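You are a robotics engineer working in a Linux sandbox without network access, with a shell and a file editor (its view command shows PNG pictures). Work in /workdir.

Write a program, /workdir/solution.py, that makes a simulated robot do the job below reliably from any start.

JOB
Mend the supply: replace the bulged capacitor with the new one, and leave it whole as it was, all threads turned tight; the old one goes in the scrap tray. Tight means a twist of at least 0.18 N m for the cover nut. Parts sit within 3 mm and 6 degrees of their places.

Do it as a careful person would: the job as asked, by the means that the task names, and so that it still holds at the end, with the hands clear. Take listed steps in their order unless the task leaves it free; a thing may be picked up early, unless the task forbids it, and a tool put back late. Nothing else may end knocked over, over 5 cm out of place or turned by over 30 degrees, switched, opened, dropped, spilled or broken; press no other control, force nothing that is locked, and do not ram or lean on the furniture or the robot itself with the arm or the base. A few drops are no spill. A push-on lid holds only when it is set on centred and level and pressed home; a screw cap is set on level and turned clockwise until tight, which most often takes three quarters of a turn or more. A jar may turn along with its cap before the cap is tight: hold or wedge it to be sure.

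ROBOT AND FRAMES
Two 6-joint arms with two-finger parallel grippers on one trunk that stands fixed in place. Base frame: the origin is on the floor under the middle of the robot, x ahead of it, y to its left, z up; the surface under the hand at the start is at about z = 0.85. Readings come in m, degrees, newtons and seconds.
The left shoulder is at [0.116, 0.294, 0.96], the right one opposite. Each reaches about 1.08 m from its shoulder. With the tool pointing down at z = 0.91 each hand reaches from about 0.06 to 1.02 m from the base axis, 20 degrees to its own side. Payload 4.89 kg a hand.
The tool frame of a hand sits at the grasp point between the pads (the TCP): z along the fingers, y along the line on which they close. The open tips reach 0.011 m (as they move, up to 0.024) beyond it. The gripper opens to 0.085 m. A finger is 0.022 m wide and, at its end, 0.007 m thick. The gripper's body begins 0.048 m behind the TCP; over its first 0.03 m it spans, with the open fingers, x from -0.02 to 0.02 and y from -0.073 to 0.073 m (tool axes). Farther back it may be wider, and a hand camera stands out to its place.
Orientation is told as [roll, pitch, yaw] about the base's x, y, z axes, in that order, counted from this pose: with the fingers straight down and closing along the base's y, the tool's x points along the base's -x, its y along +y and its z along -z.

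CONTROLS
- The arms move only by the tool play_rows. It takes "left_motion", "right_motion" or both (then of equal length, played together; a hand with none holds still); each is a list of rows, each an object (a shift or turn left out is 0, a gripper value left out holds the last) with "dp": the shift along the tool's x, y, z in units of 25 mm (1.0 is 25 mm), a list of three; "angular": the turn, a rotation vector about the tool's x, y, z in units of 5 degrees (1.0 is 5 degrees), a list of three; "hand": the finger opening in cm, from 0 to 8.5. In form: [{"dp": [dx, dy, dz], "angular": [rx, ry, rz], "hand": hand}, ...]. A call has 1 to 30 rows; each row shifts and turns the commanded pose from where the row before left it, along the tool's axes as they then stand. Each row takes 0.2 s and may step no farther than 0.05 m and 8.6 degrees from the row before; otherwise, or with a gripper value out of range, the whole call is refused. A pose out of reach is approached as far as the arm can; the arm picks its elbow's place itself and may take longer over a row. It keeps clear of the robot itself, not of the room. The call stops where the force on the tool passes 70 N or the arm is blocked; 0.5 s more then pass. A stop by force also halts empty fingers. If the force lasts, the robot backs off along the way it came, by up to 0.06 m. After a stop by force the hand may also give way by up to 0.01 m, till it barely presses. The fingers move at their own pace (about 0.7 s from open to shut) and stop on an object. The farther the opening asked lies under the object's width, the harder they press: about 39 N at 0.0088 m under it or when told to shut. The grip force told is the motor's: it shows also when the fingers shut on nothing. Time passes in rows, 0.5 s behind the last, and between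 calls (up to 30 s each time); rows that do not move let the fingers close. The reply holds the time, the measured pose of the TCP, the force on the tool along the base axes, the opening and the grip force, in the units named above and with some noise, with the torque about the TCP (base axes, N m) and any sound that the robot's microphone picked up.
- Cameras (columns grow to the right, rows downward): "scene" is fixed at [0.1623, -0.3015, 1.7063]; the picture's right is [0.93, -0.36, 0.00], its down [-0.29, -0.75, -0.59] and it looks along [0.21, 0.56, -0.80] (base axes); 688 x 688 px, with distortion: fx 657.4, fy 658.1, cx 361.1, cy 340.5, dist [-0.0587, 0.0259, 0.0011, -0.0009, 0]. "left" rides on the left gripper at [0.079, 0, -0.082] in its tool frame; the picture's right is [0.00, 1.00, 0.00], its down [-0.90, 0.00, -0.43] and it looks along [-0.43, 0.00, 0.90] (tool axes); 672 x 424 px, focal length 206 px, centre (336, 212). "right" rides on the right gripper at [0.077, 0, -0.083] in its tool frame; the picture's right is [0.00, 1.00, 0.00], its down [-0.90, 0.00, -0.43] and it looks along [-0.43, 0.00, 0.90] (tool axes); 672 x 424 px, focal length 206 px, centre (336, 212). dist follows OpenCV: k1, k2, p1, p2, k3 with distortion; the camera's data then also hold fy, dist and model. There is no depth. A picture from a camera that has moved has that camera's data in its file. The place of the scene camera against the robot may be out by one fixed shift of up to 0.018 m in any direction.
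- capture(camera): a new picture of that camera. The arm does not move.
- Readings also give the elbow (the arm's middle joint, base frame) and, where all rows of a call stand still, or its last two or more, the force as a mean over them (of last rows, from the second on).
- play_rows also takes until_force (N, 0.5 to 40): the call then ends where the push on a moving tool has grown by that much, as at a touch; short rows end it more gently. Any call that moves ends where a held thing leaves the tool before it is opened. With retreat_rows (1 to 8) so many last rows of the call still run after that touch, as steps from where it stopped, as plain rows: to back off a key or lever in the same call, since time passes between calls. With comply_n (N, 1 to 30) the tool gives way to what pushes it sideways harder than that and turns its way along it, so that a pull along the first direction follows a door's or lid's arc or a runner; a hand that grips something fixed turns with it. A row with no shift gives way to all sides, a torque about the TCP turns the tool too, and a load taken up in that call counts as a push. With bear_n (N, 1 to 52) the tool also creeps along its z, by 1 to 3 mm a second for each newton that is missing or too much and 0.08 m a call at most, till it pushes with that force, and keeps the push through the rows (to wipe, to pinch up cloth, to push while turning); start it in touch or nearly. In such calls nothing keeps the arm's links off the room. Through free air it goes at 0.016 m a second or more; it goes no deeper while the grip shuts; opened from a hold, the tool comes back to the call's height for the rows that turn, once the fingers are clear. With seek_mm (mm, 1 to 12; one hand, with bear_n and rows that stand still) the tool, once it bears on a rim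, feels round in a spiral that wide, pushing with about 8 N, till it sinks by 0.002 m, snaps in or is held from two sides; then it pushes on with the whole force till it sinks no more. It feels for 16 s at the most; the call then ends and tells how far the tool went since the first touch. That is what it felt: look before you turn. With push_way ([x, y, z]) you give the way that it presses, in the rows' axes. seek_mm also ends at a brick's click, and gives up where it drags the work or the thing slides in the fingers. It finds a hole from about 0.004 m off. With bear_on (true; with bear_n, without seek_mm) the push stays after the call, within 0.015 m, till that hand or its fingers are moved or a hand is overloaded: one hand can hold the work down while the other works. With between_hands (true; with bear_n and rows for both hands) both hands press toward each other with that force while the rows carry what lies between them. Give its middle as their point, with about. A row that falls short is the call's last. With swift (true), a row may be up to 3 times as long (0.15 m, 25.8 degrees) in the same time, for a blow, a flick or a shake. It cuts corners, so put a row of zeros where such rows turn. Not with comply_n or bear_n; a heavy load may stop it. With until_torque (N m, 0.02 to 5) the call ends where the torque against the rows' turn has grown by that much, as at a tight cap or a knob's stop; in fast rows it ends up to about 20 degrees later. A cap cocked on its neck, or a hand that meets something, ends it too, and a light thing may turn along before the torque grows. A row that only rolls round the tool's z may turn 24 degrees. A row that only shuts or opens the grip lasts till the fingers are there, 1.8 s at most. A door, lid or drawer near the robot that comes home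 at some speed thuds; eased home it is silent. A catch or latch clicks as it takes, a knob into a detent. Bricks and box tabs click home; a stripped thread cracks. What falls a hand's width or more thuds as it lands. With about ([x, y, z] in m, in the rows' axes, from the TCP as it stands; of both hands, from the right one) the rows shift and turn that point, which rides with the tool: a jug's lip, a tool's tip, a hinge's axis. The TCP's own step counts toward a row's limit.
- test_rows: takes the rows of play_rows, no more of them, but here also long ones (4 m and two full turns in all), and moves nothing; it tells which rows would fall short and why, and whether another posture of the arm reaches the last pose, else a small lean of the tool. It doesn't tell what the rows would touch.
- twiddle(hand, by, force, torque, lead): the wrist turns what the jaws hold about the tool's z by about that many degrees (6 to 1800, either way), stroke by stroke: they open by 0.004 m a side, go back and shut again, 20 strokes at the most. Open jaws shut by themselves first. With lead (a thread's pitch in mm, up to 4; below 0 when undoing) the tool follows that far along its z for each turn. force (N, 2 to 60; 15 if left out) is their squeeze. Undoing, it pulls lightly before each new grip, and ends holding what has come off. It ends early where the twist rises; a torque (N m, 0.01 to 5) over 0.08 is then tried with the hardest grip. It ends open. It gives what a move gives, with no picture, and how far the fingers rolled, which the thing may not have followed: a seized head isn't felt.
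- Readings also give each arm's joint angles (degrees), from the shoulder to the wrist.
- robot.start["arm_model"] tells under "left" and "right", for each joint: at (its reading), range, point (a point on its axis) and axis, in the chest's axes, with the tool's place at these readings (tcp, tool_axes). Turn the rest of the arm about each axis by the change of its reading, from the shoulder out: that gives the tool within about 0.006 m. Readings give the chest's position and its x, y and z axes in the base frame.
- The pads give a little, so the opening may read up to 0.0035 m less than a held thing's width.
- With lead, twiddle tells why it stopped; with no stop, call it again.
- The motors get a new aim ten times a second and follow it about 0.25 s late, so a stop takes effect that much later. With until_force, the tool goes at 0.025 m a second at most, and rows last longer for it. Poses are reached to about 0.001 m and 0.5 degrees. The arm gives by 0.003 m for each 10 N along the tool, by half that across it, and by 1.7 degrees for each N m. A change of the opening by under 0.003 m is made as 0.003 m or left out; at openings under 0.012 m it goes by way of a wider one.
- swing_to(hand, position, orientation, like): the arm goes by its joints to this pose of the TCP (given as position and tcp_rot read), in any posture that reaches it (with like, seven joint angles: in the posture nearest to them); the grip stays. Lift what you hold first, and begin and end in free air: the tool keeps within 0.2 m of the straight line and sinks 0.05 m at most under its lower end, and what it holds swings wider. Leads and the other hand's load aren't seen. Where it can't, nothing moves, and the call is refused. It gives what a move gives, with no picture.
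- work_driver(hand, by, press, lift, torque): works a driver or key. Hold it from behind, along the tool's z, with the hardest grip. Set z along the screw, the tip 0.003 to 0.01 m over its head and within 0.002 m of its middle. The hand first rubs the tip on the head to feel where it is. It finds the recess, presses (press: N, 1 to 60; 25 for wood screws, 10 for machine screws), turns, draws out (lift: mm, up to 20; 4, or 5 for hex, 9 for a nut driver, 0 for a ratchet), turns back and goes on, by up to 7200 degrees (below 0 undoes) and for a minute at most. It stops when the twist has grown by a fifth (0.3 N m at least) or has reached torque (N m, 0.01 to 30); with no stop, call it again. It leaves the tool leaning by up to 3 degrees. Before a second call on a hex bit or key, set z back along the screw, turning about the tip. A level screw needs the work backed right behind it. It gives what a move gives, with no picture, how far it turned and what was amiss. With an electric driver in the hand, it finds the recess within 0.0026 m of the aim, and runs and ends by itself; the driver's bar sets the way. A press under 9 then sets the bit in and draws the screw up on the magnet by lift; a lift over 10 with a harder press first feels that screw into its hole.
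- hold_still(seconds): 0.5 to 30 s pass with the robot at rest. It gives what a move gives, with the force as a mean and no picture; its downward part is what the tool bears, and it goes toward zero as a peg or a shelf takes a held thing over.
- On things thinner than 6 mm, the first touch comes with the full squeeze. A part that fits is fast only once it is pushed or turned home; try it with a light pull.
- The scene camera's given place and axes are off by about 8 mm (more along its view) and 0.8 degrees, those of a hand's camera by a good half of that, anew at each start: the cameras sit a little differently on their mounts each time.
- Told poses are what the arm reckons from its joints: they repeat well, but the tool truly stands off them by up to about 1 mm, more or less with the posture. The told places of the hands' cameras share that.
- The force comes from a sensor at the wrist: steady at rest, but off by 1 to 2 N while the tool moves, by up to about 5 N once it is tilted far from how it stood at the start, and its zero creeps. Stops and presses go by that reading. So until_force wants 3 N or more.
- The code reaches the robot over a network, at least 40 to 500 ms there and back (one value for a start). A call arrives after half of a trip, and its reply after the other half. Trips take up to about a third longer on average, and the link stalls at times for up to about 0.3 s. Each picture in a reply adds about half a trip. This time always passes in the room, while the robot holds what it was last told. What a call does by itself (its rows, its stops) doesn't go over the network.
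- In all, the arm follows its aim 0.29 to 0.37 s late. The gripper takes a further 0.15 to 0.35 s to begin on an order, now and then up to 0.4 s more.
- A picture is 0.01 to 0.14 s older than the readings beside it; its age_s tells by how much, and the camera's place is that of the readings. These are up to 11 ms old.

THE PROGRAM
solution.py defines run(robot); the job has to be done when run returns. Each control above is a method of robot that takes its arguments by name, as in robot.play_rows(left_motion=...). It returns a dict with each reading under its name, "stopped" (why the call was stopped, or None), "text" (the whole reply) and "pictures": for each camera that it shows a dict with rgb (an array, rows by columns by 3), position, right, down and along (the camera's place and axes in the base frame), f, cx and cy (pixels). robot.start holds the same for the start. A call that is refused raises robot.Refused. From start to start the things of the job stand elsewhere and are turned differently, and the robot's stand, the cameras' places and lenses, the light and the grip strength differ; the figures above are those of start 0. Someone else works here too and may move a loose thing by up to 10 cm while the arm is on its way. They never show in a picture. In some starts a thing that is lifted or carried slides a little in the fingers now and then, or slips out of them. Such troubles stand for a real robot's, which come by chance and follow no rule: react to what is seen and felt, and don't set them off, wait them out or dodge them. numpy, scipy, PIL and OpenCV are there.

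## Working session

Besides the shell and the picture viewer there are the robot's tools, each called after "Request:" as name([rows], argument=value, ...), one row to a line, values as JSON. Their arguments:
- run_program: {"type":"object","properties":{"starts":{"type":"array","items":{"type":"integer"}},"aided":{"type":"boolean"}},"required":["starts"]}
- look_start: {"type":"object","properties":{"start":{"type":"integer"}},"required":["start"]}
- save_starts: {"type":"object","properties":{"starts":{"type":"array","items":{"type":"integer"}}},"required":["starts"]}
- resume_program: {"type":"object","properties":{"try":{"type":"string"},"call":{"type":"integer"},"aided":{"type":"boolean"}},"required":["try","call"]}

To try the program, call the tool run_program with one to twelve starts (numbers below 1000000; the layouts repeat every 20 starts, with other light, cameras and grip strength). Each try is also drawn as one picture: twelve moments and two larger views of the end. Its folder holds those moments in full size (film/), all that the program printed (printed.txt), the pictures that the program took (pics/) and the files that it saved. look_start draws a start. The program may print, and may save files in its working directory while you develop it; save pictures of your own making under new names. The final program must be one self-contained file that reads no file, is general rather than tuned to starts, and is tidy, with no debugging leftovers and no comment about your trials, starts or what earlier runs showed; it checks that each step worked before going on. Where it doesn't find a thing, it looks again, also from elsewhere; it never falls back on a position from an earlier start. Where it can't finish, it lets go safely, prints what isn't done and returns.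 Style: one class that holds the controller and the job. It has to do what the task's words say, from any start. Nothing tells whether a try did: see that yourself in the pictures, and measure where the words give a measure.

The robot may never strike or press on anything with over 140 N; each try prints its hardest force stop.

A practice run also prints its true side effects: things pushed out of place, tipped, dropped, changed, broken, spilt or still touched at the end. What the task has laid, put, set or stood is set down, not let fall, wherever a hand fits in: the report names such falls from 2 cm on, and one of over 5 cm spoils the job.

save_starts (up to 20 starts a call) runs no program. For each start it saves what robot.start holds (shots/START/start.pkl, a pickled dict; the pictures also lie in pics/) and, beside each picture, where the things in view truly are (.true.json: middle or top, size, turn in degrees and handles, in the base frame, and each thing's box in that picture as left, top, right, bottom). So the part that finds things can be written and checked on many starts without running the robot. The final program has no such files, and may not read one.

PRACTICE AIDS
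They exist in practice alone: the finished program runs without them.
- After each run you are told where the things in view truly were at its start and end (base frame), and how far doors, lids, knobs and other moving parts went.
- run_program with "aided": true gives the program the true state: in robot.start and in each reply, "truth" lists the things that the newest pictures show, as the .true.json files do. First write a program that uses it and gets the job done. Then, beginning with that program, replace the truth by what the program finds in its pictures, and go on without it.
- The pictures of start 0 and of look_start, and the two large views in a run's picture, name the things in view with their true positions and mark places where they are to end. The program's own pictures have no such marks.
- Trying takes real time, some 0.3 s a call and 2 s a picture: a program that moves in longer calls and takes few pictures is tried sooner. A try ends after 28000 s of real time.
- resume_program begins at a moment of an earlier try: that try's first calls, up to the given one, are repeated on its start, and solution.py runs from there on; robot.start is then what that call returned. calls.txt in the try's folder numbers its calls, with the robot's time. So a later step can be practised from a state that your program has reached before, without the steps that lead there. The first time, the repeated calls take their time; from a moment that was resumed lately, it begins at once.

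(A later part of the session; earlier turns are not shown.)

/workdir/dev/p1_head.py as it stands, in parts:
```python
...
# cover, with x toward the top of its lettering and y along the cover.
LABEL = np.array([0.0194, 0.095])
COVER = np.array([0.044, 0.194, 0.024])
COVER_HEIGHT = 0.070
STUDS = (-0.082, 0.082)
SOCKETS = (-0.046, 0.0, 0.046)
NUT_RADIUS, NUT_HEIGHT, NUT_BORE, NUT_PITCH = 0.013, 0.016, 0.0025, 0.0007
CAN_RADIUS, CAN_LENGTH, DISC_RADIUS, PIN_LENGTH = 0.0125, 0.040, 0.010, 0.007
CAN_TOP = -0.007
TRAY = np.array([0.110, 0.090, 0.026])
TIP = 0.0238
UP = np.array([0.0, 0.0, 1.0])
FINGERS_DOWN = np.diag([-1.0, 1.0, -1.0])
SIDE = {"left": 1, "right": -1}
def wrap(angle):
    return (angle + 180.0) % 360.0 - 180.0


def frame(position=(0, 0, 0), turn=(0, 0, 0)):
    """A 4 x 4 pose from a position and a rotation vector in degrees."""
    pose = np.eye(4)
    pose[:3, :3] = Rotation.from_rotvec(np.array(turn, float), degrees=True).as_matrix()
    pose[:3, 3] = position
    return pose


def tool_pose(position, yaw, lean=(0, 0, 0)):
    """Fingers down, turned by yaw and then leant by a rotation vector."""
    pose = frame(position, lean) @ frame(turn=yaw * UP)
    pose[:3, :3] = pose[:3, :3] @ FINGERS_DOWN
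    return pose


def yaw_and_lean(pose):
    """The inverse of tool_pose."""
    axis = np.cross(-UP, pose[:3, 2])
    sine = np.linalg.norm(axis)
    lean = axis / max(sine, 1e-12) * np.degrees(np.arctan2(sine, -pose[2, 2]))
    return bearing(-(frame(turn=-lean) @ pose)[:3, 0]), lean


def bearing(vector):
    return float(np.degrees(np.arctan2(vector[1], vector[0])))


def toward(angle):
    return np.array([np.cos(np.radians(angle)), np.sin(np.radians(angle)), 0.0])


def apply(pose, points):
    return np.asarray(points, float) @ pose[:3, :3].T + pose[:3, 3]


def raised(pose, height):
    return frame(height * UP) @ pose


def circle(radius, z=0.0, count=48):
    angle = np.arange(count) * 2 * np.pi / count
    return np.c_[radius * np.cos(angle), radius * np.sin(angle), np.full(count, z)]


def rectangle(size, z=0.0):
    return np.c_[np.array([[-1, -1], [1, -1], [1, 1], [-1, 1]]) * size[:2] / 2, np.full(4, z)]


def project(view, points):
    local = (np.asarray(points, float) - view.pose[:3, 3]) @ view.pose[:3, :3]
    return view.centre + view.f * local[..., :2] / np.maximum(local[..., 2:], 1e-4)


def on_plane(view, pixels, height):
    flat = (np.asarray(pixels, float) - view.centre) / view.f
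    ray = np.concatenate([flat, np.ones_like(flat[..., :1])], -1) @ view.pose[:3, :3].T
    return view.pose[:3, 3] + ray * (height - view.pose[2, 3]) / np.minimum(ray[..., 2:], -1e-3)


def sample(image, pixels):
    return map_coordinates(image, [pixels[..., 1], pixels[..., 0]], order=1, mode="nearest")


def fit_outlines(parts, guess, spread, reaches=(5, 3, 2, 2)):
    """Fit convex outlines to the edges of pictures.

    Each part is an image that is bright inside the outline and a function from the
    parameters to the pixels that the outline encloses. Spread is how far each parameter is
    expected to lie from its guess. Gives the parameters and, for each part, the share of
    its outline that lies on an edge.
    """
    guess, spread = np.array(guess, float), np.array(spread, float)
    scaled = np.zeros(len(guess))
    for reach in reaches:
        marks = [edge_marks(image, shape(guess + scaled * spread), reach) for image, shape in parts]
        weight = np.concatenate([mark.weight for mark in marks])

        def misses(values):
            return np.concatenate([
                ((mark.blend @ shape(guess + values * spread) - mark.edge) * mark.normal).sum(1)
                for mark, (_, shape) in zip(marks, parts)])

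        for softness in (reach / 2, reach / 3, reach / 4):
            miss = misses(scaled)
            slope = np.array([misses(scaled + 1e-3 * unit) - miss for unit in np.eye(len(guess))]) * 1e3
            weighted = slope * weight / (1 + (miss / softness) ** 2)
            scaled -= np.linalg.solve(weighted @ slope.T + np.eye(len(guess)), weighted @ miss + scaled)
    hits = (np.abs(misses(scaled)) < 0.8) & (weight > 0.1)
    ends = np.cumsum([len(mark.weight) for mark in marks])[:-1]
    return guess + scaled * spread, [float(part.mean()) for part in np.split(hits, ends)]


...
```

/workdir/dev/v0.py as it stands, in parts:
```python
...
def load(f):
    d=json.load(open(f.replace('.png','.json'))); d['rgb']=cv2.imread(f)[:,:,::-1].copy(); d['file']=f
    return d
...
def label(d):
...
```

View /workdir/dev/m2.png

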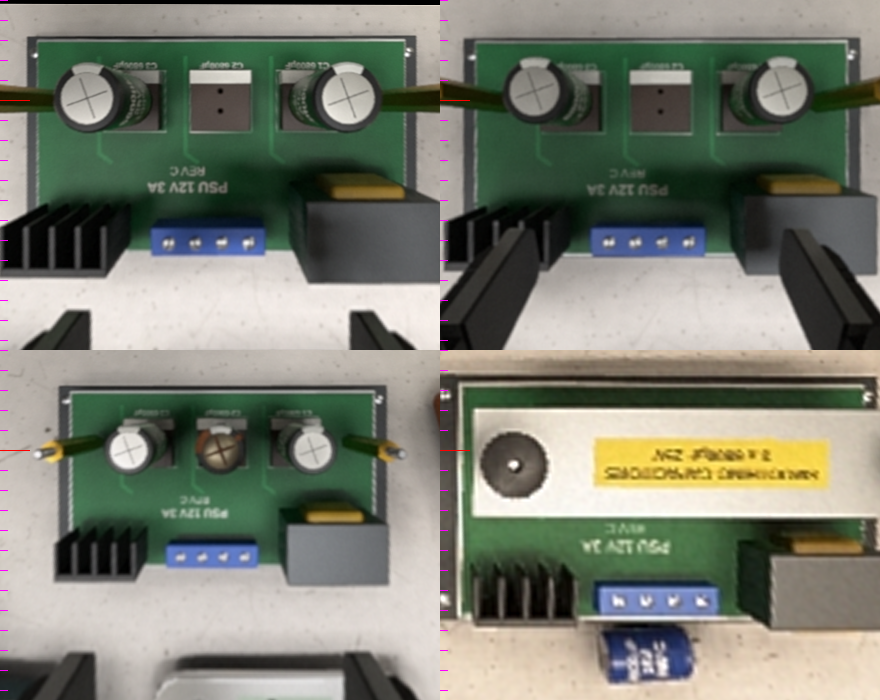

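```bash
cd /workdir/dev; sed -i 's/LABEL = np.array(\[0.0194, 0.095\])/LABEL = np.array([0.0195, 0.0953])/' p1_head.py
cat > p2_motion.py <<'EOF'
class Mender:
    """Controls the robot and does the job."""

    def __init__(self, robot):
        self.robot = robot
        self.state = dict(robot.start)
        self.aim = {hand: self.tool(hand) for hand in SIDE}
        self.settled = {hand: 1 for hand in SIDE}
        self.held = {hand: None for hand in SIDE}
        self.mount = {hand: np.eye(4) for hand in SIDE}
        self.camera = {
            hand: np.linalg.inv(self.tool(hand)) @ self.told_pose(robot.start["pictures"][hand])
            for hand in SIDE}
        self.supply = {}
        self.table = 0.85
        self.sounds = ""
        self.studs = {}
        self.spots = {}
        self.cover_home = None
        self.socket = None
        self.tray = None
        self.new_at = None

    # Moving

    def tool(self, hand):
        pose = frame(self.state[hand + "_position"])
        turn = Rotation.from_euler("xyz", self.state[hand + "_tcp_rot"], degrees=True)
        pose[:3, :3] = turn.as_matrix() @ FINGERS_DOWN
        return pose

    def heading(self, hand, position):
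        """The yaw at which the wrist is in the middle of its range at this position."""
        arm = self.robot.start["arm_model"][hand]
        first, last = np.array(arm["point"][0]), np.array(arm["point"][-1])
        offset = np.dot(last - first, arm["axis"][1])
        reach = (position - first - self.state["chest position"])[:2]
        return bearing(reach) - np.degrees(np.arcsin(np.clip(offset / np.linalg.norm(reach), -1, 1)))

    def wrist(self, hand, position, yaw):
        return wrap(yaw - self.heading(hand, position))

    def play(self, hand, rows, **limits):
        """Play rows and keep track of the commanded pose. True if the call was stopped."""
        for first in range(0, len(rows), 30):
            part = rows[first:first + 30]
            reply = self.robot.play_rows(**{hand + "_motion": part}, **limits)
            self.state.update(reply)
            self.sounds += str(reply.get("heard") or "")
            for row in part:
                self.aim[hand] = self.aim[hand] @ frame(
                    np.multiply(row.get("dp", (0, 0, 0)), 0.025), np.multiply(row.get("angular", (0, 0, 0)), 5))
            miss = np.linalg.inv(self.aim[hand]) @ self.tool(hand)
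            shift, turn = miss[:3, 3], Rotation.from_matrix(miss[:3, :3]).as_rotvec(degrees=True)
            free = np.linalg.norm(self.state[hand + "_force"]) < 4
            if reply["stopped"] or (free and (np.linalg.norm(shift) > 0.003 or np.linalg.norm(turn) > 3)):
                self.aim[hand], self.settled[hand] = self.tool(hand), 1
            elif free:
                self.settled[hand] = min(self.settled[hand] + 1, 8)
                self.aim[hand] = self.aim[hand] @ frame(shift / self.settled[hand], turn / self.settled[hand])
            if reply["stopped"]:
                return True
        return False

    def rows_to(self, hand, goal, step):
        """Rows along a straight line that never take the wrist past the end of its range."""
        start = self.aim[hand]
        (yaw_a, lean_a), (yaw_b, lean_b) = yaw_and_lean(start), yaw_and_lean(goal)
        a, b = start[:3, 3], goal[:3, 3]
        swing = wrap(self.heading(hand, b) - self.heading(hand, a))
        turn = swing + self.wrist(hand, b, yaw_b) - self.wrist(hand, a, yaw_a)
        angle = abs(turn) + np.linalg.norm(lean_b - lean_a)
        count = int(max(np.ceil(np.linalg.norm(b - a) / step), np.ceil(angle / 8.3), 1))
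        rows, last = [], start
        for share in np.arange(1, count + 1) / count:
            pose = tool_pose(a + share * (b - a), yaw_a + share * turn, lean_a + share * (lean_b - lean_a))
            change = np.linalg.inv(last) @ pose
            angular = Rotation.from_matrix(change[:3, :3]).as_rotvec(degrees=True) / 5
            rows.append({"dp": (change[:3, 3] / 0.025).tolist(), "angular": angular.tolist()})
            last = pose
        return rows

    def move(self, hand, goal, opening=None, step=0.03):
        """Go through free air, and make sure that the hand got there with what it holds."""
        rows = self.rows_to(hand, goal, step)
        if opening is not None:
            rows[0]["hand"] = opening * 100
        stopped = self.play(hand, rows)
        self.check_hold(hand)
        if stopped or np.linalg.norm(self.tool(hand)[:3, 3] - goal[:3, 3]) > 0.005:
            raise RuntimeError(f"the {hand} hand did not get to where it was sent")

    def feel(self, hand, goal, force=4.0, step=0.001):
        """Go toward a pose until something is touched. True on a touch."""
        touched = self.play(hand, self.rows_to(hand, goal, step), until_force=force)
        self.check_hold(hand)
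        return touched

    def lower(self, hand, goal, beyond=0.004, force=4.0):
        """Come down on a pose where a touch is due. Gives how far above it the hand stopped."""
        for height, step in ((0.014, 0.004), (-beyond, 0.001)):
            if self.aim[hand][2, 3] > goal[2, 3] + height and self.feel(hand, raised(goal, height), force, step):
                break
        return self.tool(hand)[2, 3] - goal[2, 3]

    def rise(self, hand, height, step=0.02):
        """Go straight up to a height above the table."""
        gain = self.table + height - self.aim[hand][2, 3]
        if gain > 0.002:
            self.move(hand, raised(self.aim[hand], gain), step=step)

    def travel(self, hand, goal, opening=None, height=0.135):
        """Go up to a clear height, across, and down to the goal."""
        self.rise(hand, height)
        short = self.table + height - goal[2, 3]
        self.move(hand, raised(goal, max(short, 0)), opening)
        if short > 0:
            self.move(hand, goal)

    def rest(self, hand):
        """Take a hand out of the other's way."""
        position = np.array([0.45, 0.48 * SIDE[hand], self.table + 0.3])
        self.rise(hand, 0.18)
        self.move(hand, tool_pose(position, 0), step=0.045)

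    def fingers(self, hand, opening):
        self.play(hand, [{"hand": opening * 100}])

    def grasp(self, hand, name, width):
        self.fingers(hand, 0)
        if abs(self.state[hand + "_grip_width"] - width) > 0.0035:
            self.fingers(hand, min(width + 0.012, 0.085))
            raise RuntimeError(f"the grip on the {name} failed")
        self.held[hand] = (name, width)

    def release(self, hand, margin=0.012):
        width = self.held[hand][1]
        self.held[hand] = None
        self.fingers(hand, width + margin)

    def check_hold(self, hand):
        if self.held[hand] and self.state[hand + "_grip_width"] < self.held[hand][1] - 0.006:
            name, self.held[hand] = self.held[hand][0], None
            raise RuntimeError(f"the {name} slipped out of the {hand} hand")

EOF
cat > p3_vision.py <<'EOF'
    # Seeing

    @staticmethod
    def told_pose(picture):
        pose = frame(picture["position"])
        axes = np.array([picture["right"], picture["down"], picture["along"]], float).T
        pose[:3, :3] = Rotation.from_matrix(axes).as_matrix()
        return pose

    def make_view(self, hand, picture):
        rgb = np.ascontiguousarray(picture["rgb"][..., :3], dtype=np.uint8)
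        red, green, blue = rgb.astype(np.float32).transpose(2, 0, 1)
        told = self.told_pose(picture)
        return SimpleNamespace(
            rgb=rgb, told=told, pose=told @ self.mount[hand], tool=told @ np.linalg.inv(self.camera[hand]),
            f=picture["f"], centre=np.array([picture["cx"], picture["cy"]]) - 0.5,
            grey=(red + green + blue) / 3, blue=blue - green, yellow=(red + green) / 2 - blue)

    def look(self, hand):
        return self.make_view(hand, self.robot.capture(camera=hand)["pictures"][hand])

    def look_down_on(self, hand, point, distance, yaw=0.0, opening=None):
        """Take a picture with the camera straight above a point."""
        goal = tool_pose((0, 0, 0), yaw)
        goal[:3, 3] = point + distance * UP - apply(goal, self.camera[hand][:3, 3])
        self.travel(hand, goal, opening)
        return self.look(hand)

    @staticmethod
    def plan(view, origin, half, pitch):
        """A view as a map of the plane of a frame: its colours, what of it is seen, its points."""
        x, y = (np.arange(-size, size + pitch / 2, pitch) for size in np.broadcast_to(half, 2))
        points = apply(origin, np.stack(np.broadcast_arrays(x[:, None], y[None, :], 0.0), -1))
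        u, v = project(view, points).astype(np.float32).transpose(2, 0, 1)
        rows, columns = view.grey.shape
        seen = (u >= 0) & (u <= columns - 1) & (v >= 0) & (v <= view.centre[1] + 0.12 * view.f)
        return cv2.remap(view.rgb, u, v, cv2.INTER_LINEAR).astype(np.float32), seen, points

    @staticmethod
    def patches(view, hues, saturation, least):
        """The convex outlines of the patches of one colour."""
        hsv = cv2.cvtColor(view.rgb, cv2.COLOR_RGB2HSV)
        mask = cv2.inRange(hsv, (hues[0], saturation, 45), (hues[1], 255, 255))
        mask = cv2.morphologyEx(mask, cv2.MORPH_CLOSE, np.ones((3, 3), np.uint8))
        contours, _ = cv2.findContours(mask, cv2.RETR_EXTERNAL, cv2.CHAIN_APPROX_NONE)
        return [cv2.convexHull(c)[:, 0].astype(float) for c in contours if cv2.contourArea(c) >= least]

    @staticmethod
    def box(points):
        """The smallest box round points on a level: middle, length, width, bearing of its length."""
        corners = cv2.boxPoints(cv2.minAreaRect((points[:, :2] * 1000).astype(np.float32))) / 1000.0
        short, long = sorted((corners[1] - corners[0], corners[2] - corners[1]), key=np.linalg.norm)
        middle = np.append(corners.mean(0), points[0, 2])
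        return middle, np.linalg.norm(long), np.linalg.norm(short), bearing(long)

    def see_label(self, view, height):
        """The cover's label at about this height: its level frame and its corners in the picture."""
        for hull in sorted(self.patches(view, (18, 36), 110, 80), key=len, reverse=True):
            _, length, width, _ = self.box(on_plane(view, hull, height))
            if not (0.7 < length / LABEL[1] < 1.35 and 3.6 < length / width < 6.5) or len(hull) < 4:
                continue
            corners = cv2.approxPolyN(hull.astype(np.float32)[:, None], 4).ravel()
            corners, (hits,) = fit_outlines(
                [(view.yellow, lambda x: x.reshape(4, 2))], corners, np.full(8, 20.0), (3, 2, 2))
            corners = corners.reshape(4, 2)
            points = on_plane(view, corners, height)
            middle, length, width, along = self.box(points)
            if hits < 0.85 or not 4.0 < length / width < 5.8:
                continue
            # The upper line of the lettering is the longer one.
            ends = [[0.004, y, 0] for y in np.r_[-0.042:-0.029:0.001, 0.030:0.043:0.001]]
            pose = min((frame(middle, (along + turn) * UP) for turn in (90, -90)),
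                       key=lambda option: sample(view.grey, project(view, apply(option, ends))).mean())
            model = apply(pose, rectangle(LABEL))
            order = np.linalg.norm(model[:, None] - points[None], axis=2).argmin(1)
            return SimpleNamespace(pose=pose, corners=corners[order])
        return None

    @staticmethod
    def fit_label(view, label, guess, spread):
        """The label's pose, as near to a guess as its corners allow."""
        def moved(x):
            return guess @ frame(x[:3] * spread[:3], x[3:] * spread[3:])

        def misses(x):
            return np.r_[(project(view, apply(moved(x), rectangle(LABEL))) - label.corners).ravel() / 0.2, x]

        spread = np.array(spread, float)
        return moved(least_squares(misses, np.zeros(6)).x)

    @staticmethod
    def fit_part(view, shapes, guess, spread, reaches=(4, 3, 2, 2)):
        """The pose of a part, given as pairs of an image and points in its frame, and how well it fits."""
        def moved(x):
            return guess @ frame(x[:3], x[3:])

        parts = [(image, lambda x, points=points: project(view, apply(moved(x), points)))
                 for image, points in shapes]
        x, hits = fit_outlines(parts, np.zeros(6), spread, reaches)
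        return moved(x), hits

    @staticmethod
    def centre_on(view, image, guess, inner, outer, reach):
        """Shift a frame in its plane to where the image is brightest on inner and darkest on outer points."""
        steps = np.arange(-reach, reach + 1e-6, 0.0007)
        shifts = np.stack(np.broadcast_arrays(steps[:, None], steps[None, :], 0.0), -1).reshape(-1, 1, 3)
        inside, outside = (sample(image, project(view, apply(guess, shifts + points))) for points in (inner, outer))
        score = np.percentile(inside, 25, axis=1) - np.percentile(outside, 75, axis=1)
        return guess @ frame(shifts[score.argmax(), 0]), float(score.max())

    def fit_nut(self, view, guess, spread, reach):
        """The frame of a nut's top face near a guess, or None."""
        ring = np.r_[circle(0.0045, count=16), circle(0.007, count=16)]
        bore = np.r_[circle(0.0012, count=8), [[0, 0, 0]]]
        dark = np.minimum(view.grey, 110)
        guess, contrast = self.centre_on(view, np.minimum(dark, 45) * (dark < 110), guess, ring, bore, reach)
        body = np.r_[circle(NUT_RADIUS - 0.0003, -0.001), circle(NUT_RADIUS - 0.0003, 0.001 - NUT_HEIGHT)]
        pose, hits = self.fit_part(view, [(-dark, body), (-dark, circle(NUT_BORE))], guess, spread, (3, 2, 2))
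        return pose if contrast > 3 and hits[0] > 0.3 else None

    def see_nuts(self, view, around, half):
        """The frames of the nuts that stand on the level of a point, the nearest first."""
        colours, seen, points = self.plan(view, frame(around + NUT_HEIGHT / 2 * UP), half, 0.001)
        dark = ((colours.max(2) < 0.45 * np.percentile(colours.max(2)[seen], 75)) & seen).astype(np.uint8)
        dark = cv2.morphologyEx(dark, cv2.MORPH_CLOSE, cv2.getStructuringElement(cv2.MORPH_ELLIPSE, (7, 7)))
        depth = cv2.distanceTransform(dark, cv2.DIST_L2, 5)
        peaks = (depth >= cv2.dilate(depth, np.ones((25, 25), np.uint8))) & (depth > 10) & (depth < 17)
        _, _, _, middles = cv2.connectedComponentsWithStats(cv2.dilate(peaks.astype(np.uint8), np.ones((9, 9))))
        nuts = []
        for column, row in middles[1:]:
            guess = frame(points[int(row), int(column)] + NUT_HEIGHT / 2 * UP)
            body = np.r_[circle(NUT_RADIUS - 0.0003, -0.001), circle(NUT_RADIUS - 0.0003, 0.001 - NUT_HEIGHT)]
            pose, (hits,) = self.fit_part(
                view, [(-np.minimum(view.grey, 130), body)], guess, [0.004, 0.004, 1e-5, 0.01, 0.01, 0.01])
            if hits > 0.6:
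                nuts.append(pose)
        return sorted(nuts, key=lambda pose: np.linalg.norm(pose[:2, 3] - around[:2]))

    def fit_new(self, view, guess, spread, reach):
        """The frame of the new capacitor's top, with x toward its stripe, near a guess, or None."""
        blue = np.clip(view.blue / (view.grey + 20) * 100, -5, 40)
        disc = np.r_[circle(0.005, count=12), circle(0.0085, count=24)]
        guess, contrast = self.centre_on(view, -blue, guess, disc, circle(0.0113, count=36), reach)
        shapes = [(-view.blue, circle(DISC_RADIUS)), (view.blue, self.can_points())]
        pose, hits = self.fit_part(view, shapes, guess, spread, (3, 2, 2))
        if contrast < 8 or hits[0] < 0.55:
            return None
        rim = sample(view.blue, project(view, apply(pose, circle(0.0112, -0.0002, 360))))
        window = np.convolve(np.tile(rim, 3), np.hanning(61), "same")[360:720]
        return pose @ frame(turn=float(window.argmin()) * UP)

    @staticmethod
    def can_points():
        return np.r_[circle(CAN_RADIUS, -0.001), circle(CAN_RADIUS, 0.0005 - CAN_LENGTH)]

    def see_lying(self, view, around, half):
        """Blue things of a capacitor's size on the table, the nearest first: middle and bearing of each."""
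        level = np.append(around[:2], self.table + CAN_RADIUS + 0.003)
        colours, seen, points = self.plan(view, frame(level), half, 0.001)
        blue = (colours[..., 2] - colours[..., :2].max(2)) / (colours.mean(2) + 20) > 0.25
        local = apply(np.linalg.inv(self.supply["right"]), points)
        terminals = (np.abs(local[..., 0] - 0.04) < 0.043) & (np.abs(local[..., 1]) < 0.05)
        mask = (blue & seen & ~terminals).astype(np.uint8)
        joined = cv2.morphologyEx(mask, cv2.MORPH_CLOSE, cv2.getStructuringElement(cv2.MORPH_ELLIPSE, (17, 17)))
        count, names = cv2.connectedComponents(joined)
        found = []
        for name in range(1, count):
            blob = (names == name) & (mask > 0)
            if blob.sum() > 150:
                middle, length, width, along = self.box(points[blob])
                if 0.03 < length < 0.065 and 0.012 < width < 0.04:
                    found.append((middle - 0.003 * UP, along))
        return sorted(found, key=lambda thing: np.linalg.norm(thing[0][:2] - around[:2]))

    def see_tray(self, view):
        """The frame of the scrap tray's floor, with x along it, or None."""
        for hull in sorted(self.patches(view, (5, 19), 150, 300), key=len, reverse=True):
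            middle, length, width, along = self.box(on_plane(view, hull, self.table + TRAY[2]))
            if 0.85 < length / TRAY[0] < 1.25 and 0.85 < width / TRAY[1] < 1.3:
                return frame(np.append(middle[:2], self.table + 0.004), along * UP)
        return None

    def bare_table(self, view, origin, half, pitch, darkest):
        """A map of where nothing stands on the table, and its points."""
        colours, seen, points = self.plan(view, origin, half, pitch)
        colours = cv2.medianBlur(colours, 3)
        light = colours.mean(2)
        table = np.median(colours[seen & (light >= np.percentile(light[seen], 55))], axis=0)
        tint = np.abs(colours / (light[..., None] + 1) - table / (table.mean() + 1)).max(2)
        return seen & (light > darkest * table.mean()) & (tint < 0.12), light / table.mean(), points

    def free_spot(self, view, half, taken):
        """The nearest place beside the supply with so much bare table round it."""
        supply, pitch = self.supply["right"], 0.002
        origin = supply @ frame((0.02, -0.3, -COVER_HEIGHT))
        bare, light, points = self.bare_table(view, origin, (0.22, 0.42), pitch, 0.6)
        steps = cv2.morphologyEx(cv2.medianBlur(light, 5), cv2.MORPH_GRADIENT, np.ones((3, 3), np.uint8))
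        _, names, sizes, _ = cv2.connectedComponentsWithStats((bare & (steps < 0.12)).astype(np.uint8), connectivity=4)
        free = (names == 1 + sizes[1:, cv2.CC_STAT_AREA].argmax()).astype(np.uint8)
        free = cv2.morphologyEx(free, cv2.MORPH_CLOSE, np.ones((5, 5), np.uint8))
        for middle, size in taken:
            free[(np.abs((points - middle) @ supply[:3, :2]) < size).all(2)] = 0
        kernel = np.ones([int(2 * size / pitch) | 1 for size in half], np.uint8)
        options = points[cv2.erode(free, kernel, borderValue=0) > 0]
        if not len(options):
            raise RuntimeError("there is no free place on the table")
        return options[np.linalg.norm(options - origin[:3, 3] - 0.12 * supply[:3, 1], axis=1).argmin()]

EOF
cat > t2.py <<'EOF'
import glob, json, time, pickle, sys
exec(open('p1_head.py').read()+open('p2_motion.py').read()+open('p3_vision.py').read())
import v0
from PIL import Image
np.set_printoptions(precision=2,suppress=True,linewidth=200)
def mender(s):
    st=pickle.load(open(f'../shots/{s%20}/start.pkl','rb'))
    return Mender(SimpleNamespace(start=st))
def calib(m,h,V):
    L=[m.see_label(v,.92) for v in V]; V=[v for v,l in zip(V,L) if l]; L=[l for l in L if l]
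    def res(x):
        M=frame(x[:3],x[3:6]); P=apply(L[0].pose@frame(x[6:9],x[9]*UP),rectangle(LABEL))
        return np.concatenate([(project(SimpleNamespace(pose=v.told@M,f=v.f,centre=v.centre),P)-l.corners).ravel() for v,l in zip(V,L)])
    r=least_squares(res,np.zeros(10),x_scale=[.001]*3+[.5]*3+[.001]*3+[.5]); x=r.x
    m.mount[h]=frame(x[:3],x[3:6]); m.supply[h]=L[0].pose@frame(x[6:9],x[9]*UP); m.table=m.supply[h][2,3]-COVER_HEIGHT
    return len(V),np.sqrt(np.mean(r.fun**2))
def view(m,f): return m.make_view('right' if 'right' in f else 'left',v0.load(f))
if __name__=='__main__':
  for s in (8,11,6,15,12,3):
    m=mender(s)
    for h in ('left','right'):
        fs=sorted(glob.glob(f'../runs/014_start{s}/pics/*_{h}.png'))[1:]
        t=time.time(); print(s,h,calib(m,h,[view(m,f) for f in fs]),m.supply[h][:3,3]*1e3,round(bearing(m.supply[h][:3,0]),2),round(time.time()-t,2))
    S=m.supply['right']
    for f in fs[:2]:
        v=view(m,f); t=time.time()
        print('  nuts',[apply(np.linalg.inv(S),n[:3,3])[:2]*1e3 for n in m.see_nuts(v,S[:3,3],.12)],round(time.time()-t,2),'lying',[((p-S[:3,3])[:2]*1e3,round(a)) for p,a in m.see_lying(v,S[:3,3],.35)], 'tray',(lambda T:None if T is None else ((T[:3,3]-S[:3,3])[:2]*1e3,round(bearing(T[:3,0]))))(m.see_tray(v)))
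    v=view(m,fs[0]); a=m.free_spot(v,(.05,.045),[]); b=m.free_spot(v,(.05,.045),[(a,(.02,.02))]); c=m.free_spot(v,(.065,.12),[(a,(.03,.03)),(b,(.03,.03))]); print('  spots',*[(q-S[:3,3])*1e3 for q in (a,b,c)])
EOF
python3 t2.py
```

```text
8 left (7, np.float64(0.17922458387779394)) [466.45  10.31 921.42] 0.09 0.19
8 right (7, np.float64(0.25348304791932424)) [465.64   9.71 920.06] 0.03 0.2
  nuts [] 0.03 lying [(array([  -6.35, -244.37]), -4)] tray (array([ -3.59, 197.03]), -75)
  nuts [] 0.03 lying [(array([  -5.96, -247.54]), -4)] tray (array([ -2.82, 197.88]), -74)
  spots [   4.09 -176.    -70.  ] [  20.16 -309.99  -70.  ] [  20.24 -459.99  -70.  ]
11 left (7, np.float64(0.14741871667603088)) [365.38 -40.16 920.01] -0.11 0.18
11 right (7, np.float64(0.22473062831790616)) [365.65 -39.32 920.08] -0.02 0.18
  nuts [] 0.04 lying [(array([ -25.12, -249.97]), 31)] tray (array([-17.8 , 209.65]), -84)
  nuts [array([ 0.15, 82.08])] 0.04 lying [(array([ -26.71, -249.32]), 31)] tray (array([-17.43, 211.18]), -83)
  spots [  93.92 -180.04  -70.  ] [  81.89 -246.04  -70.  ] [  35.83 -398.02  -70.  ]
6 left (7, np.float64(0.1402116591438504)) [316.2   60.12 920.08] -0.19 0.18
6 right (7, np.float64(0.15468239389017321)) [315.7   60.22 920.14] -0.02 0.17
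  nuts [array([ 0.09, 81.57])] 0.05 lying [(array([-64. , -99.5]), 45)] tray (array([ 38.86, 241.17]), 66)
  nuts [array([ 0.02, 81.87]), array([ -0.18, -81.99])] 0.04 lying [(array([ -65.5, -101. ]), 45)] tray (array([ 37.96, 241.36]), 66)
  spots [  85.95 -162.03  -70.  ] [  91.93 -226.03  -70.  ] [  -2.12 -368.    -70.  ]
15 left (7, np.float64(0.13378529411357987)) [514.92 -39.98 919.68] -0.12 0.18
15 right (7, np.float64(0.1524421066081387)) [516.   -40.49 920.62] -0.05 0.17
  nuts [array([  0.29, -81.79])] 0.04 lying [(array([  68.87, -199.92]), 13)] tray (array([-13.41, 210.21]), -12)
  nuts [array([  0.01, -81.66]), array([-0.05, 81.85])] 0.04 lying [(array([  69.55, -200.88]), 12)] tray (array([-13.16, 210.93]), -12)
  spots [  47.79 -266.04  -70.  ] [ -24.26 -323.98  -70.  ] [  71.66 -418.06  -70.  ]
12 left (7, np.float64(0.1700905631088382)) [415.48 -40.78 920.07] -0.09 0.17
12 right (7, np.float64(0.13055335619714104)) [414.98 -40.82 920.16] -0.02 0.18
  nuts [] 0.03 lying [(array([97.09, -6.99]), -86)] tray (array([ 15.43, 239.35]), 81)
  nuts [array([-0.12, 81.8 ]), array([ -0.01, -81.97])] 0.03 lying [(array([96.27, -9.12]), -86)] tray (array([ 15.92, 239.45]), 81)
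  spots [  39.93 -172.02  -70.  ] [  49.91 -236.02  -70.  ] [  -6.15 -386.    -70.  ]
3 left (7, np.float64(0.22652384303901)) [465.88 -40.44 919.73] 0.07 0.17
3 right (7, np.float64(0.1791534133113305)) [465.32 -40.11 919.87] 0.01 0.18
  nuts [] 0.03 lying [(array([-76.04, -30.05]), -80)] tray (array([ 44.14, 170.16]), -7)
  nuts [] 0.03 lying [(array([-75.07, -31.88]), -80)] tray (array([ 44.99, 171.54]), -6)
  spots [  20.05 -306.    -70.  ] [ -49.95 -302.01  -70.  ] [  20.08 -456.    -70.  ]
```

```bash
cd /workdir/dev; cat > p4_job.py <<'EOF'
    # Finding the supply

    def at(self, hand, x, y, z):
        """A point of the supply's frame, as this arm reckons it."""
        return apply(self.supply[hand], (x, y, z))

    def easy_yaw(self, hand, position, yaw):
        """Of the two yaws that close the fingers on the same line, the one that suits the wrist."""
        return min((yaw, yaw + 180), key=lambda option: abs(self.wrist(hand, position, option)))

    def find_supply(self):
        height = self.table + COVER_HEIGHT
        views = [self.make_view(hand, self.robot.start["pictures"][hand]) for hand in ("right", "left")]
        label = self.see_label(views[0], height) or self.see_label(views[1], height)
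        self.rest("left")
        for x, y in [(0.35, 0.0), (0.5, 0.0), (0.35, -0.25), (0.5, -0.25), (0.35, 0.2), (0.5, 0.2), (0.65, 0.0)]:
            if label is None:
                label = self.see_label(self.look_down_on("right", np.array([x, y, self.table]), 0.38), height)
        if label is None:
            raise RuntimeError("the supply is not to be seen")
        self.rest("right")
        self.calibrate("left", label.pose[:3, 3])
        self.rest("left")
        self.calibrate("right", label.pose[:3, 3])
        self.table = self.supply["right"][2, 3] - COVER_HEIGHT

    def calibrate(self, hand, middle):
        """See the label from all round; that gives both its place and how the camera sits on the hand."""
        side, sights = SIDE[hand], []
        stations = [((0.05, 0.10, 0.16), 0, 0), ((0.06, 0.0, 0.07), 0, 0), ((0.04, -0.03, 0.08), 0, -30),
                    ((0.04, 0.03, 0.10), 0, 25), ((0.0, 0.05, 0.08), 90, 0), ((0.0, -0.05, 0.08), -90, 0),
                    ((-0.05, 0.0, 0.09), -170, 0)]
        self.mount[hand] = np.eye(4)
        for offset, yaw, lean in stations:
            self.move(hand, tool_pose(middle + np.multiply(offset, (1, side, 1)), yaw * side, (lean * side, 0, 0)))
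            view = self.look(hand)
            label = self.see_label(view, middle[2])
            if label:
                sights.append((view, label))
        if len(sights) < 5:
            raise RuntimeError("the label on the cover is not seen well")
        guess = sights[0][1].pose

        def misses(x):
            corners = apply(guess @ frame(x[6:9], x[9] * UP), rectangle(LABEL))
            for view, _ in sights:
                view.pose = view.told @ frame(x[:3], x[3:6])
            return np.concatenate([(project(view, corners) - label.corners).ravel() for view, label in sights])

        scale = [0.001] * 3 + [0.5] * 3 + [0.001] * 3 + [0.5]
        fit = least_squares(misses, np.zeros(10), x_scale=scale, loss="soft_l1", f_scale=0.4)
        if np.median(np.abs(fit.fun)) > 0.5:
            raise RuntimeError("the views of the label do not agree")
        self.mount[hand] = frame(fit.x[:3], fit.x[3:6])
        self.supply[hand] = guess @ frame(fit.x[6:9], fit.x[9] * UP)

    def survey(self):
        """A wide picture of the table on the right of the supply."""
        return self.look_down_on("right", self.at("right", -0.02, -0.27, -COVER_HEIGHT), 0.36, opening=0.085)

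    def choose_spots(self):
        view, taken = self.survey(), []
        for middle, _ in self.see_lying(view, self.at("right", 0, 0, 0), 0.4)[:1]:
            self.new_at = middle
            taken.append((middle, (0.045, 0.045)))
        for name, half, size in ((STUDS[0], (0.05, 0.045), (0.02, 0.02)), (STUDS[1], (0.05, 0.045), (0.02, 0.02)),
                                 ("cover", (0.07, 0.125), (0.03, 0.1))):
            self.spots[name] = self.free_spot(view, half, taken)
            taken.append((self.spots[name], size))

    # The nuts

    def nut_grip(self, bottom, wrist):
        """The pose that takes a nut standing on this point."""
        return tool_pose(bottom + (TIP + 0.002) * UP, self.heading("right", bottom) + wrist)

    def twist(self, angle, rate=24.0, **limits):
        """Turn the right hand clockwise by an angle, following the thread."""
        count = max(int(np.ceil(abs(angle) / rate)), 1)
        row = {"angular": [0, 0, angle / count / 5], "dp": [0, 0, angle / count / 360 * NUT_PITCH / 0.025]}
        return self.play("right", [row] * count, **limits)

    def wind_to(self, wrist):
        """Roll the open right hand round its axis to this wrist angle."""
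        pose = self.aim["right"]
        angle = self.wrist("right", pose[:3, 3], yaw_and_lean(pose)[0]) - wrist
        count = max(int(np.ceil(abs(angle) / 24)), 1)
        self.play("right", [{"angular": [0, 0, angle / count / 5]}] * count)

    def take_off_nut(self, stud):
        hand, seat = "right", self.at("right", 0, stud, 0)
        grip = self.nut_grip(seat, -144)
        self.travel(hand, raised(grip, 0.03), opening=0.04)
        self.look(hand)
        if self.feel(hand, grip, step=0.003):
            raise RuntimeError("something is in the way of a nut")
        for stroke in range(16):
            self.grasp(hand, "nut", 2 * NUT_RADIUS)
            self.twist(-288)
            start = self.aim[hand]
            if stroke >= 6:
                if not self.feel(hand, raised(start, 0.009), step=0.0015):
                    break
                self.move(hand, start)
            self.release(hand, 0.010)
            self.wind_to(-144)
        else:
            raise RuntimeError("a nut does not come off")
        spot = self.nut_grip(self.spots[stud], 0)
        spot = tool_pose(spot[:3, 3], yaw_and_lean(self.aim[hand])[0] - 60)
        self.travel(hand, raised(spot, 0.04), height=0.12)
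        self.look(hand)
        self.lower(hand, spot)
        self.release(hand)
        self.rise(hand, 0.07)
        self.look(hand)

    def put_on_nut(self, stud):
        hand, seat = "right", self.at("right", 0, stud, 0)
        view = self.look_down_on(hand, self.spots[stud], 0.2, opening=0.06)
        nuts = self.see_nuts(view, self.spots[stud], 0.13)
        if not nuts:
            raise RuntimeError("a nut is not to be seen")
        bottom = nuts[0][:3, 3] - NUT_HEIGHT * UP
        grip = tool_pose(bottom + (TIP + 0.002) * UP, 0)
        self.move(hand, raised(grip, 0.035), opening=0.045)
        nuts = self.see_nuts(self.look(hand), bottom, 0.03)
        if not nuts:
            raise RuntimeError("a nut is no longer where it was")
        grip[:2, 3] = nuts[0][:2, 3]
        if self.feel(hand, grip, step=0.003):
            raise RuntimeError("something is in the way of a nut")
        self.grasp(hand, "nut", 2 * NUT_RADIUS)
        self.look(hand)
        goal = self.nut_grip(seat + 0.0045 * UP, 144)
        self.travel(hand, raised(goal, 0.02), height=0.12)
        self.look(hand)
        if self.lower(hand, goal) > 0.0025:
            raise RuntimeError("a nut did not go onto its stud")
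        self.move(hand, raised(self.aim[hand], -0.0006))
        self.tighten(seat)
        self.release(hand)
        self.rise(hand, 0.135)
        self.look(hand)

    def tighten(self, seat):
        hand = "right"
        for _ in range(14):
            stopped = self.twist(288, until_torque=0.1)
            while stopped:
                torque = abs(self.state[hand + "_moment"][2])
                if torque >= 0.25:
                    return
                left = self.wrist(hand, seat, yaw_and_lean(self.aim[hand])[0]) + 165
                stopped = left > 6 and self.twist(min(left, 60), rate=3, until_torque=max(0.28 - torque, 0.04))
            self.release(hand, 0.010)
            self.wind_to(144)
            self.move(hand, self.nut_grip(np.append(seat[:2], self.aim[hand][2, 3] - TIP - 0.002), 144))
            self.grasp(hand, "nut", 2 * NUT_RADIUS)
        raise RuntimeError("a nut does not get tight")

    # The cover

    def grip_cover(self, pose):
        """Come down round the cover with open fingers; gives the label's pose as seen from there."""
        hand = "right"
        grip = tool_pose(pose[:3, 3] + 0.001 * UP, self.easy_yaw(hand, pose[:3, 3], bearing(pose[:3, 1])))
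        self.travel(hand, raised(grip, 0.035), opening=0.068)
        if self.feel(hand, grip, step=0.003):
            raise RuntimeError("something is in the way of the cover")
        view = self.look(hand)
        label = self.see_label(view, pose[2, 3])
        if label is None:
            raise RuntimeError("the cover is no longer where it was")
        self.grasp(hand, "cover", COVER[0])
        return self.fit_label(view, label, pose, [0.003, 0.003, 0.002, 0.01, 0.01, 3])

    def take_off_cover(self):
        hand = "right"
        self.cover_home = self.grip_cover(self.supply[hand])
        goal = self.aim[hand].copy()
        goal[:3, 3] = self.spots["cover"] + (COVER[2] + 0.001) * UP
        self.move(hand, raised(self.aim[hand], 0.02), step=0.005)
        self.travel(hand, raised(goal, 0.04), height=0.12)
        self.look(hand)
        self.lower(hand, goal)
        self.release(hand, 0.02)
        self.rise(hand, 0.135)

    def put_on_cover(self):
        hand = "right"
        view = self.look_down_on(hand, self.spots["cover"], 0.25, opening=0.068)
        label = self.see_label(view, self.table + COVER[2])
        if label is None:
            raise RuntimeError("the cover is not to be seen")
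        pose = self.grip_cover(label.pose)
        in_hand = np.linalg.inv(self.tool(hand)) @ pose
        self.travel(hand, raised(self.cover_home @ np.linalg.inv(in_hand), 0.02), height=0.12)
        view = self.look(hand)
        guess = view.tool @ in_hand
        label = self.see_label(view, guess[2, 3])
        if label is None:
            raise RuntimeError("the cover is not seen in the hand")
        in_hand = np.linalg.inv(view.tool) @ self.fit_label(view, label, guess, [0.003, 0.003, 0.003, 3, 0.3, 2])
        if self.lower(hand, self.cover_home @ np.linalg.inv(in_hand)) > 0.0025:
            raise RuntimeError("the cover did not go onto its studs")
        self.release(hand, 0.02)
        self.rise(hand, 0.135)
        self.look(hand)

    # The capacitors

    def find_tray(self):
        hand = "left"
        for y in (0.22, 0.35, 0.0, -0.25):
            if self.tray is None:
                self.tray = self.see_tray(self.look_down_on(hand, self.at(hand, 0, y, -COVER_HEIGHT), 0.36))
        if self.tray is None:
            raise RuntimeError("the scrap tray is not to be seen")

    def scrap_old(self):
        hand = "left"
        self.rest("right")
        self.find_tray()
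        view = self.look_down_on(hand, self.at(hand, 0, 0, CAN_TOP), 0.16)
        top = np.r_[circle(0.003, count=12), circle(0.006, count=24), circle(0.009, count=36)]
        tops = [project(view, apply(self.supply[hand], top + (0, y, CAN_TOP))) for y in SOCKETS]
        brown = [np.mean(sample(view.yellow / (view.grey + 20), pixels)) for pixels in tops]
        self.socket = SOCKETS[int(np.argmax(brown))]
        middle = self.at(hand, 0, self.socket, CAN_TOP)
        grip = tool_pose(middle - 0.001 * UP, self.easy_yaw(hand, middle, bearing(self.supply[hand][:3, 1])))
        self.travel(hand, raised(grip, 0.04), opening=0.042)
        if self.feel(hand, grip, step=0.003):
            raise RuntimeError("something is in the way of the old capacitor")
        self.grasp(hand, "old capacitor", 2 * CAN_RADIUS)
        self.look(hand)
        self.move(hand, raised(grip, 0.03), step=0.002)
        self.rise(hand, 0.14)
        view = self.look_down_on(hand, self.tray[:3, 3] - (0.02, 0, 0), 0.23)
        tray = self.see_tray(view)
        if tray is None:
            raise RuntimeError("the scrap tray is no longer where it was")
        middle = tray[:3, 3] + (CAN_LENGTH + PIN_LENGTH - 0.001) * UP
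        goal = tool_pose(middle, self.easy_yaw(hand, middle, bearing(tray[:3, 0])))
        self.travel(hand, raised(goal, 0.035))
        self.look(hand)
        self.lower(hand, goal, beyond=0.008)
        self.release(hand)
        self.rise(hand, 0.135)
        self.look_down_on(hand, tray[:3, 3] - (0.02, 0, 0), 0.23)
        view = self.look_down_on(hand, self.at(hand, 0, self.socket, CAN_TOP - CAN_LENGTH), 0.16)
        strip = np.array([(0.0115, y, 0) for y in np.linspace(-0.009, 0.009, 10)])
        seats = [self.supply[hand] @ frame((0, self.socket, CAN_TOP), turn * UP) for turn in (0, 90, 180, 270)]
        self.seat = max(seats, key=lambda seat: np.median(
            sample(view.grey, project(view, apply(seat, strip - CAN_LENGTH * UP)))))
        self.rest(hand)

    def pick_new(self):
        """Take the lying capacitor by its pin end. Gives the frame of its top in the tool's frame."""
        hand = "right"
        for _ in range(4):
            found = self.see_lying(self.survey(), self.at(hand, 0, 0, 0), 0.4)
            if not found:
                raise RuntimeError("the new capacitor is not to be seen")
            middle, along = found[0]
            yaw = self.easy_yaw(hand, middle, along + 90)
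            view = self.look_down_on(hand, middle, 0.2, yaw)
            found = self.see_lying(view, middle, 0.05)
            if not found:
                continue
            middle, along = found[0]
            blue = []
            for turn in (0, 180):
                end = frame(middle, (along + turn) * UP) @ frame((CAN_LENGTH / 2, 0, 0), (0, 90, 0))
                side = self.look_down_on(hand, middle + 0.12 * toward(along + turn), 0.2, yaw)
                face = apply(end, np.r_[circle(0.004, count=12), circle(0.0075, count=24)])
                blue.append(np.median(sample(side.blue / (side.grey + 20), project(side, face))))
            along += 180 * int(np.argmax(blue))
            origin = frame(middle + 0.012 * toward(along), along * UP)
            bare, _, _ = self.bare_table(view, origin, (0.013, 0.045), 0.001, 0.42)
            taken = np.flatnonzero((~bare).sum(0) >= 2) - 45
            gaps = [min([abs(k) for k in taken if k * sign >= 15] + [45]) / 1000 - CAN_RADIUS for sign in (1, -1)]
            self.note("gaps", gaps, "blue", blue, middle, along)
            if min(gaps) < 0.009 and max(gaps) > 0.022:
                self.roll_aside(middle, origin[:3, 1] * np.sign(gaps[0] - gaps[1]))
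                continue
            room = np.clip((np.array(gaps) - 0.008) / 2, 0.0015, 0.01)
            position = origin[:3, 3] + origin[:3, 1] * (room[0] - room[1]) / 2
            position[2] = self.table + TIP + 0.003
            wrist = np.clip(self.wrist(hand, position, along + 180), -172, 172)
            grip = tool_pose(position, self.heading(hand, position) + wrist)
            self.move(hand, raised(grip, 0.08), opening=2 * CAN_RADIUS + room.sum())
            self.move(hand, raised(grip, 0.04))
            self.look(hand)
            if self.feel(hand, grip, step=0.002):
                self.note("blocked", self.tool(hand)[2, 3] - grip[2, 3])
                self.rise(hand, 0.135)
                continue
            self.grasp(hand, "new capacitor", 2 * CAN_RADIUS)
            return frame((0.008 - CAN_LENGTH, 0, self.tool(hand)[2, 3] - middle[2]), (0, -90, 0))
        raise RuntimeError("the new capacitor cannot be taken")

    def roll_aside(self, middle, away):
        """Roll the lying capacitor under the shut fingertips, to make room for a finger."""
        hand = "right"
        start = tool_pose(middle - 0.006 * away + (CAN_RADIUS + TIP) * UP, self.easy_yaw(hand, middle, bearing(away)))
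        self.travel(hand, raised(start, 0.03), opening=0)
        if abs(self.lower(hand, start)) < 0.003:
            pressed = raised(self.tool(hand), -0.001)
            self.move(hand, pressed)
            self.move(hand, frame(0.026 * away) @ pressed, step=0.002)
        self.move(hand, raised(self.aim[hand], 0.01), step=0.002)

    def hand_over(self, in_right):
        """Pass the capacitor to the left hand, which takes its top. Gives its frame in that tool's frame."""
        place = self.at("right", 0.0, -0.24, 0.08 - COVER_HEIGHT)
        self.rise("right", 0.12)
        self.move("right", tool_pose(place + 0.04 * UP, 90))
        self.move("right", tool_pose(place, 90, (45, 0, 0)))
        can = self.tool("right") @ in_right
        grip = tool_pose(apply(can, 0.0068 * UP), 0, (-45, 0, 0))
        self.move("left", grip @ frame(-0.15 * UP), opening=0.05)
        self.move("left", grip @ frame(-0.045 * UP))
        can = self.fit_new(self.look("left"), can, [0.002, 0.002, 0.002, 2, 2, 0.01], 0.012)
        if can is None:
            raise RuntimeError("the new capacitor is not seen in the right hand")
        stripe = np.linalg.inv(grip) @ can
        wrist = self.wrist("left", self.seat[:3, 3], yaw_and_lean(self.seat @ np.linalg.inv(stripe))[0])
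        grip = tool_pose(apply(can, 0.0068 * UP), np.clip(wrist, -160, 160) - wrist, (-45, 0, 0))
        if self.feel("left", grip, step=0.004):
            raise RuntimeError("the left hand cannot reach round the new capacitor")
        self.look("left")
        self.grasp("left", "new capacitor", 2 * CAN_RADIUS)
        self.release("right", 0.02)
        self.move("right", self.aim["right"] @ frame(-0.07 * UP))
        self.look("left")
        self.rest("right")

    def held_new(self):
        """The frame of the capacitor's top in the left tool's frame."""
        view = self.look("left")
        guess = view.tool @ frame(0.0068 * UP, (180, 0, 0))
        can = self.fit_new(view, guess, [0.002, 0.0005, 0.002, 0.3, 1, 0.01], 0.008)
        if can is None:
            raise RuntimeError("the new capacitor is not seen in the left hand")
        return np.linalg.inv(view.tool) @ can

    def fit_in_new(self):
        hand = "left"
        self.hand_over(self.pick_new())
        goal = self.seat @ np.linalg.inv(self.held_new())
        self.rise(hand, 0.15)
        self.move(hand, raised(goal, self.table + 0.15 - goal[2, 3]))
        self.look(hand)
        self.move(hand, raised(goal, 0.02))
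        goal = self.seat @ np.linalg.inv(self.held_new())
        self.lower(hand, raised(goal, PIN_LENGTH), beyond=0.009)
        self.sounds = ""
        for force in (10, 20, 30, 40):
            self.feel(hand, raised(self.aim[hand], -0.025), force)
            if self.tool(hand)[2, 3] < goal[2, 3] + 0.002:
                break
        self.look(hand)
        self.release(hand, 0.008)
        self.rise(hand, 0.135)
        self.look_down_on(hand, self.seat[:3, 3], 0.16)
        self.rest(hand)

    # The whole job

    def note(self, *things):
        pass

    def run(self):
        steps = [("find the supply", self.find_supply), ("choose places", self.choose_spots),
                 ("take off the first nut", lambda: self.take_off_nut(STUDS[0])),
                 ("take off the second nut", lambda: self.take_off_nut(STUDS[1])),
                 ("take off the cover", self.take_off_cover),
                 ("scrap the old capacitor", self.scrap_old),
                 ("fit the new capacitor", self.fit_in_new),
                 ("put on the cover", self.put_on_cover),
                 ("put on the first nut", lambda: self.put_on_nut(STUDS[1])),
                 ("put on the second nut", lambda: self.put_on_nut(STUDS[0]))]
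        for name, step in steps:
            self.note("STEP", name)
            try:
                step()
            except (RuntimeError, self.robot.Refused) as trouble:
                print(f"Not done: {name}: {trouble}")
                return
        self.rest("right")
        print("done")


def run(robot):
    Mender(robot).run()
EOF
cat > dbg.py <<'EOF'


# ---- development logging ----
import pickle, traceback, sys, time
np.set_printoptions(precision=4, suppress=True, linewidth=220)
class Spy:
    def __init__(s, robot):
        s.r = robot; s.start = robot.start; s.Refused = robot.Refused; s.n = 0; s.log = open("log.txt", "w"); s.rec = []; s.m = None
    def where(s):
        return ">".join(f.name for f in traceback.extract_stack()[:-2] if f.name not in ("run", "<module>", "<lambda>", "call", "play", "main", "wrapper", "_bootstrap") and "solution" in f.filename)
    def __getattr__(s, name):
        def call(**k):
            o = getattr(s.r, name)(**k); s.n += 1
            h = k.get("camera") or ("left" if "left_motion" in k else "right")
            if name == "capture":
                s.log.write(f"{s.n} PIC {h} {s.where()}\n")
            else:
                x = {a: b for a, b in k.items() if "motion" not in a}
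                s.log.write(f"{s.n} t{o['time_s']:.0f} {h[0]} {s.where()} {x} p{o[h+'_position']} r{o[h+'_tcp_rot']} F{o[h+'_force']} M{o[h+'_moment']} w{o[h+'_grip_width']} g{o[h+'_gripper_force']} j7 {o[h+'_joint angles'][6]} {'STOP '+str(o['stopped'])[:60] if o['stopped'] else ''} {o.get('heard') or ''}\n")
            s.log.flush()
            s.rec.append(dict(n=s.n, name=name, hand=h, where=s.where(), o={a: b for a, b in o.items() if a not in ("pictures",)}))
            return o
        return call
def run(robot):
    spy = Spy(robot); m = Mender(spy); spy.m = m
    def note(*a):
        spy.log.write("NOTE " + " ".join(str(np.round(x, 4)) if isinstance(x, (float, list, np.ndarray)) else str(x) for x in a) + "\n")
    m.note = note
    try:
        m.run()
    except Exception:
        traceback.print_exc(file=sys.stdout)
    keep = {k: v for k, v in m.__dict__.items() if k not in ("robot", "state", "note")}
    pickle.dump(dict(rec=spy.rec, m=keep, truth=robot.start.get("truth")), open("rec.pkl", "wb"))
    spy.log.close()
EOF
cat > build.sh <<'EOF'
#!/bin/bash
cd /workdir/dev
cat p1_head.py p2_motion.py p3_vision.py p4_job.py > ../solution.py
[ "$1" = dbg ] && cat dbg.py >> ../solution.py
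python3 -m py_compile ../solution.py && python3 -m pyflakes ../solution.py 2>/dev/null; wc -l ../solution.py
EOF
chmod +x build.sh; ./build.sh dbg
```

```text
937 ../solution.py
```

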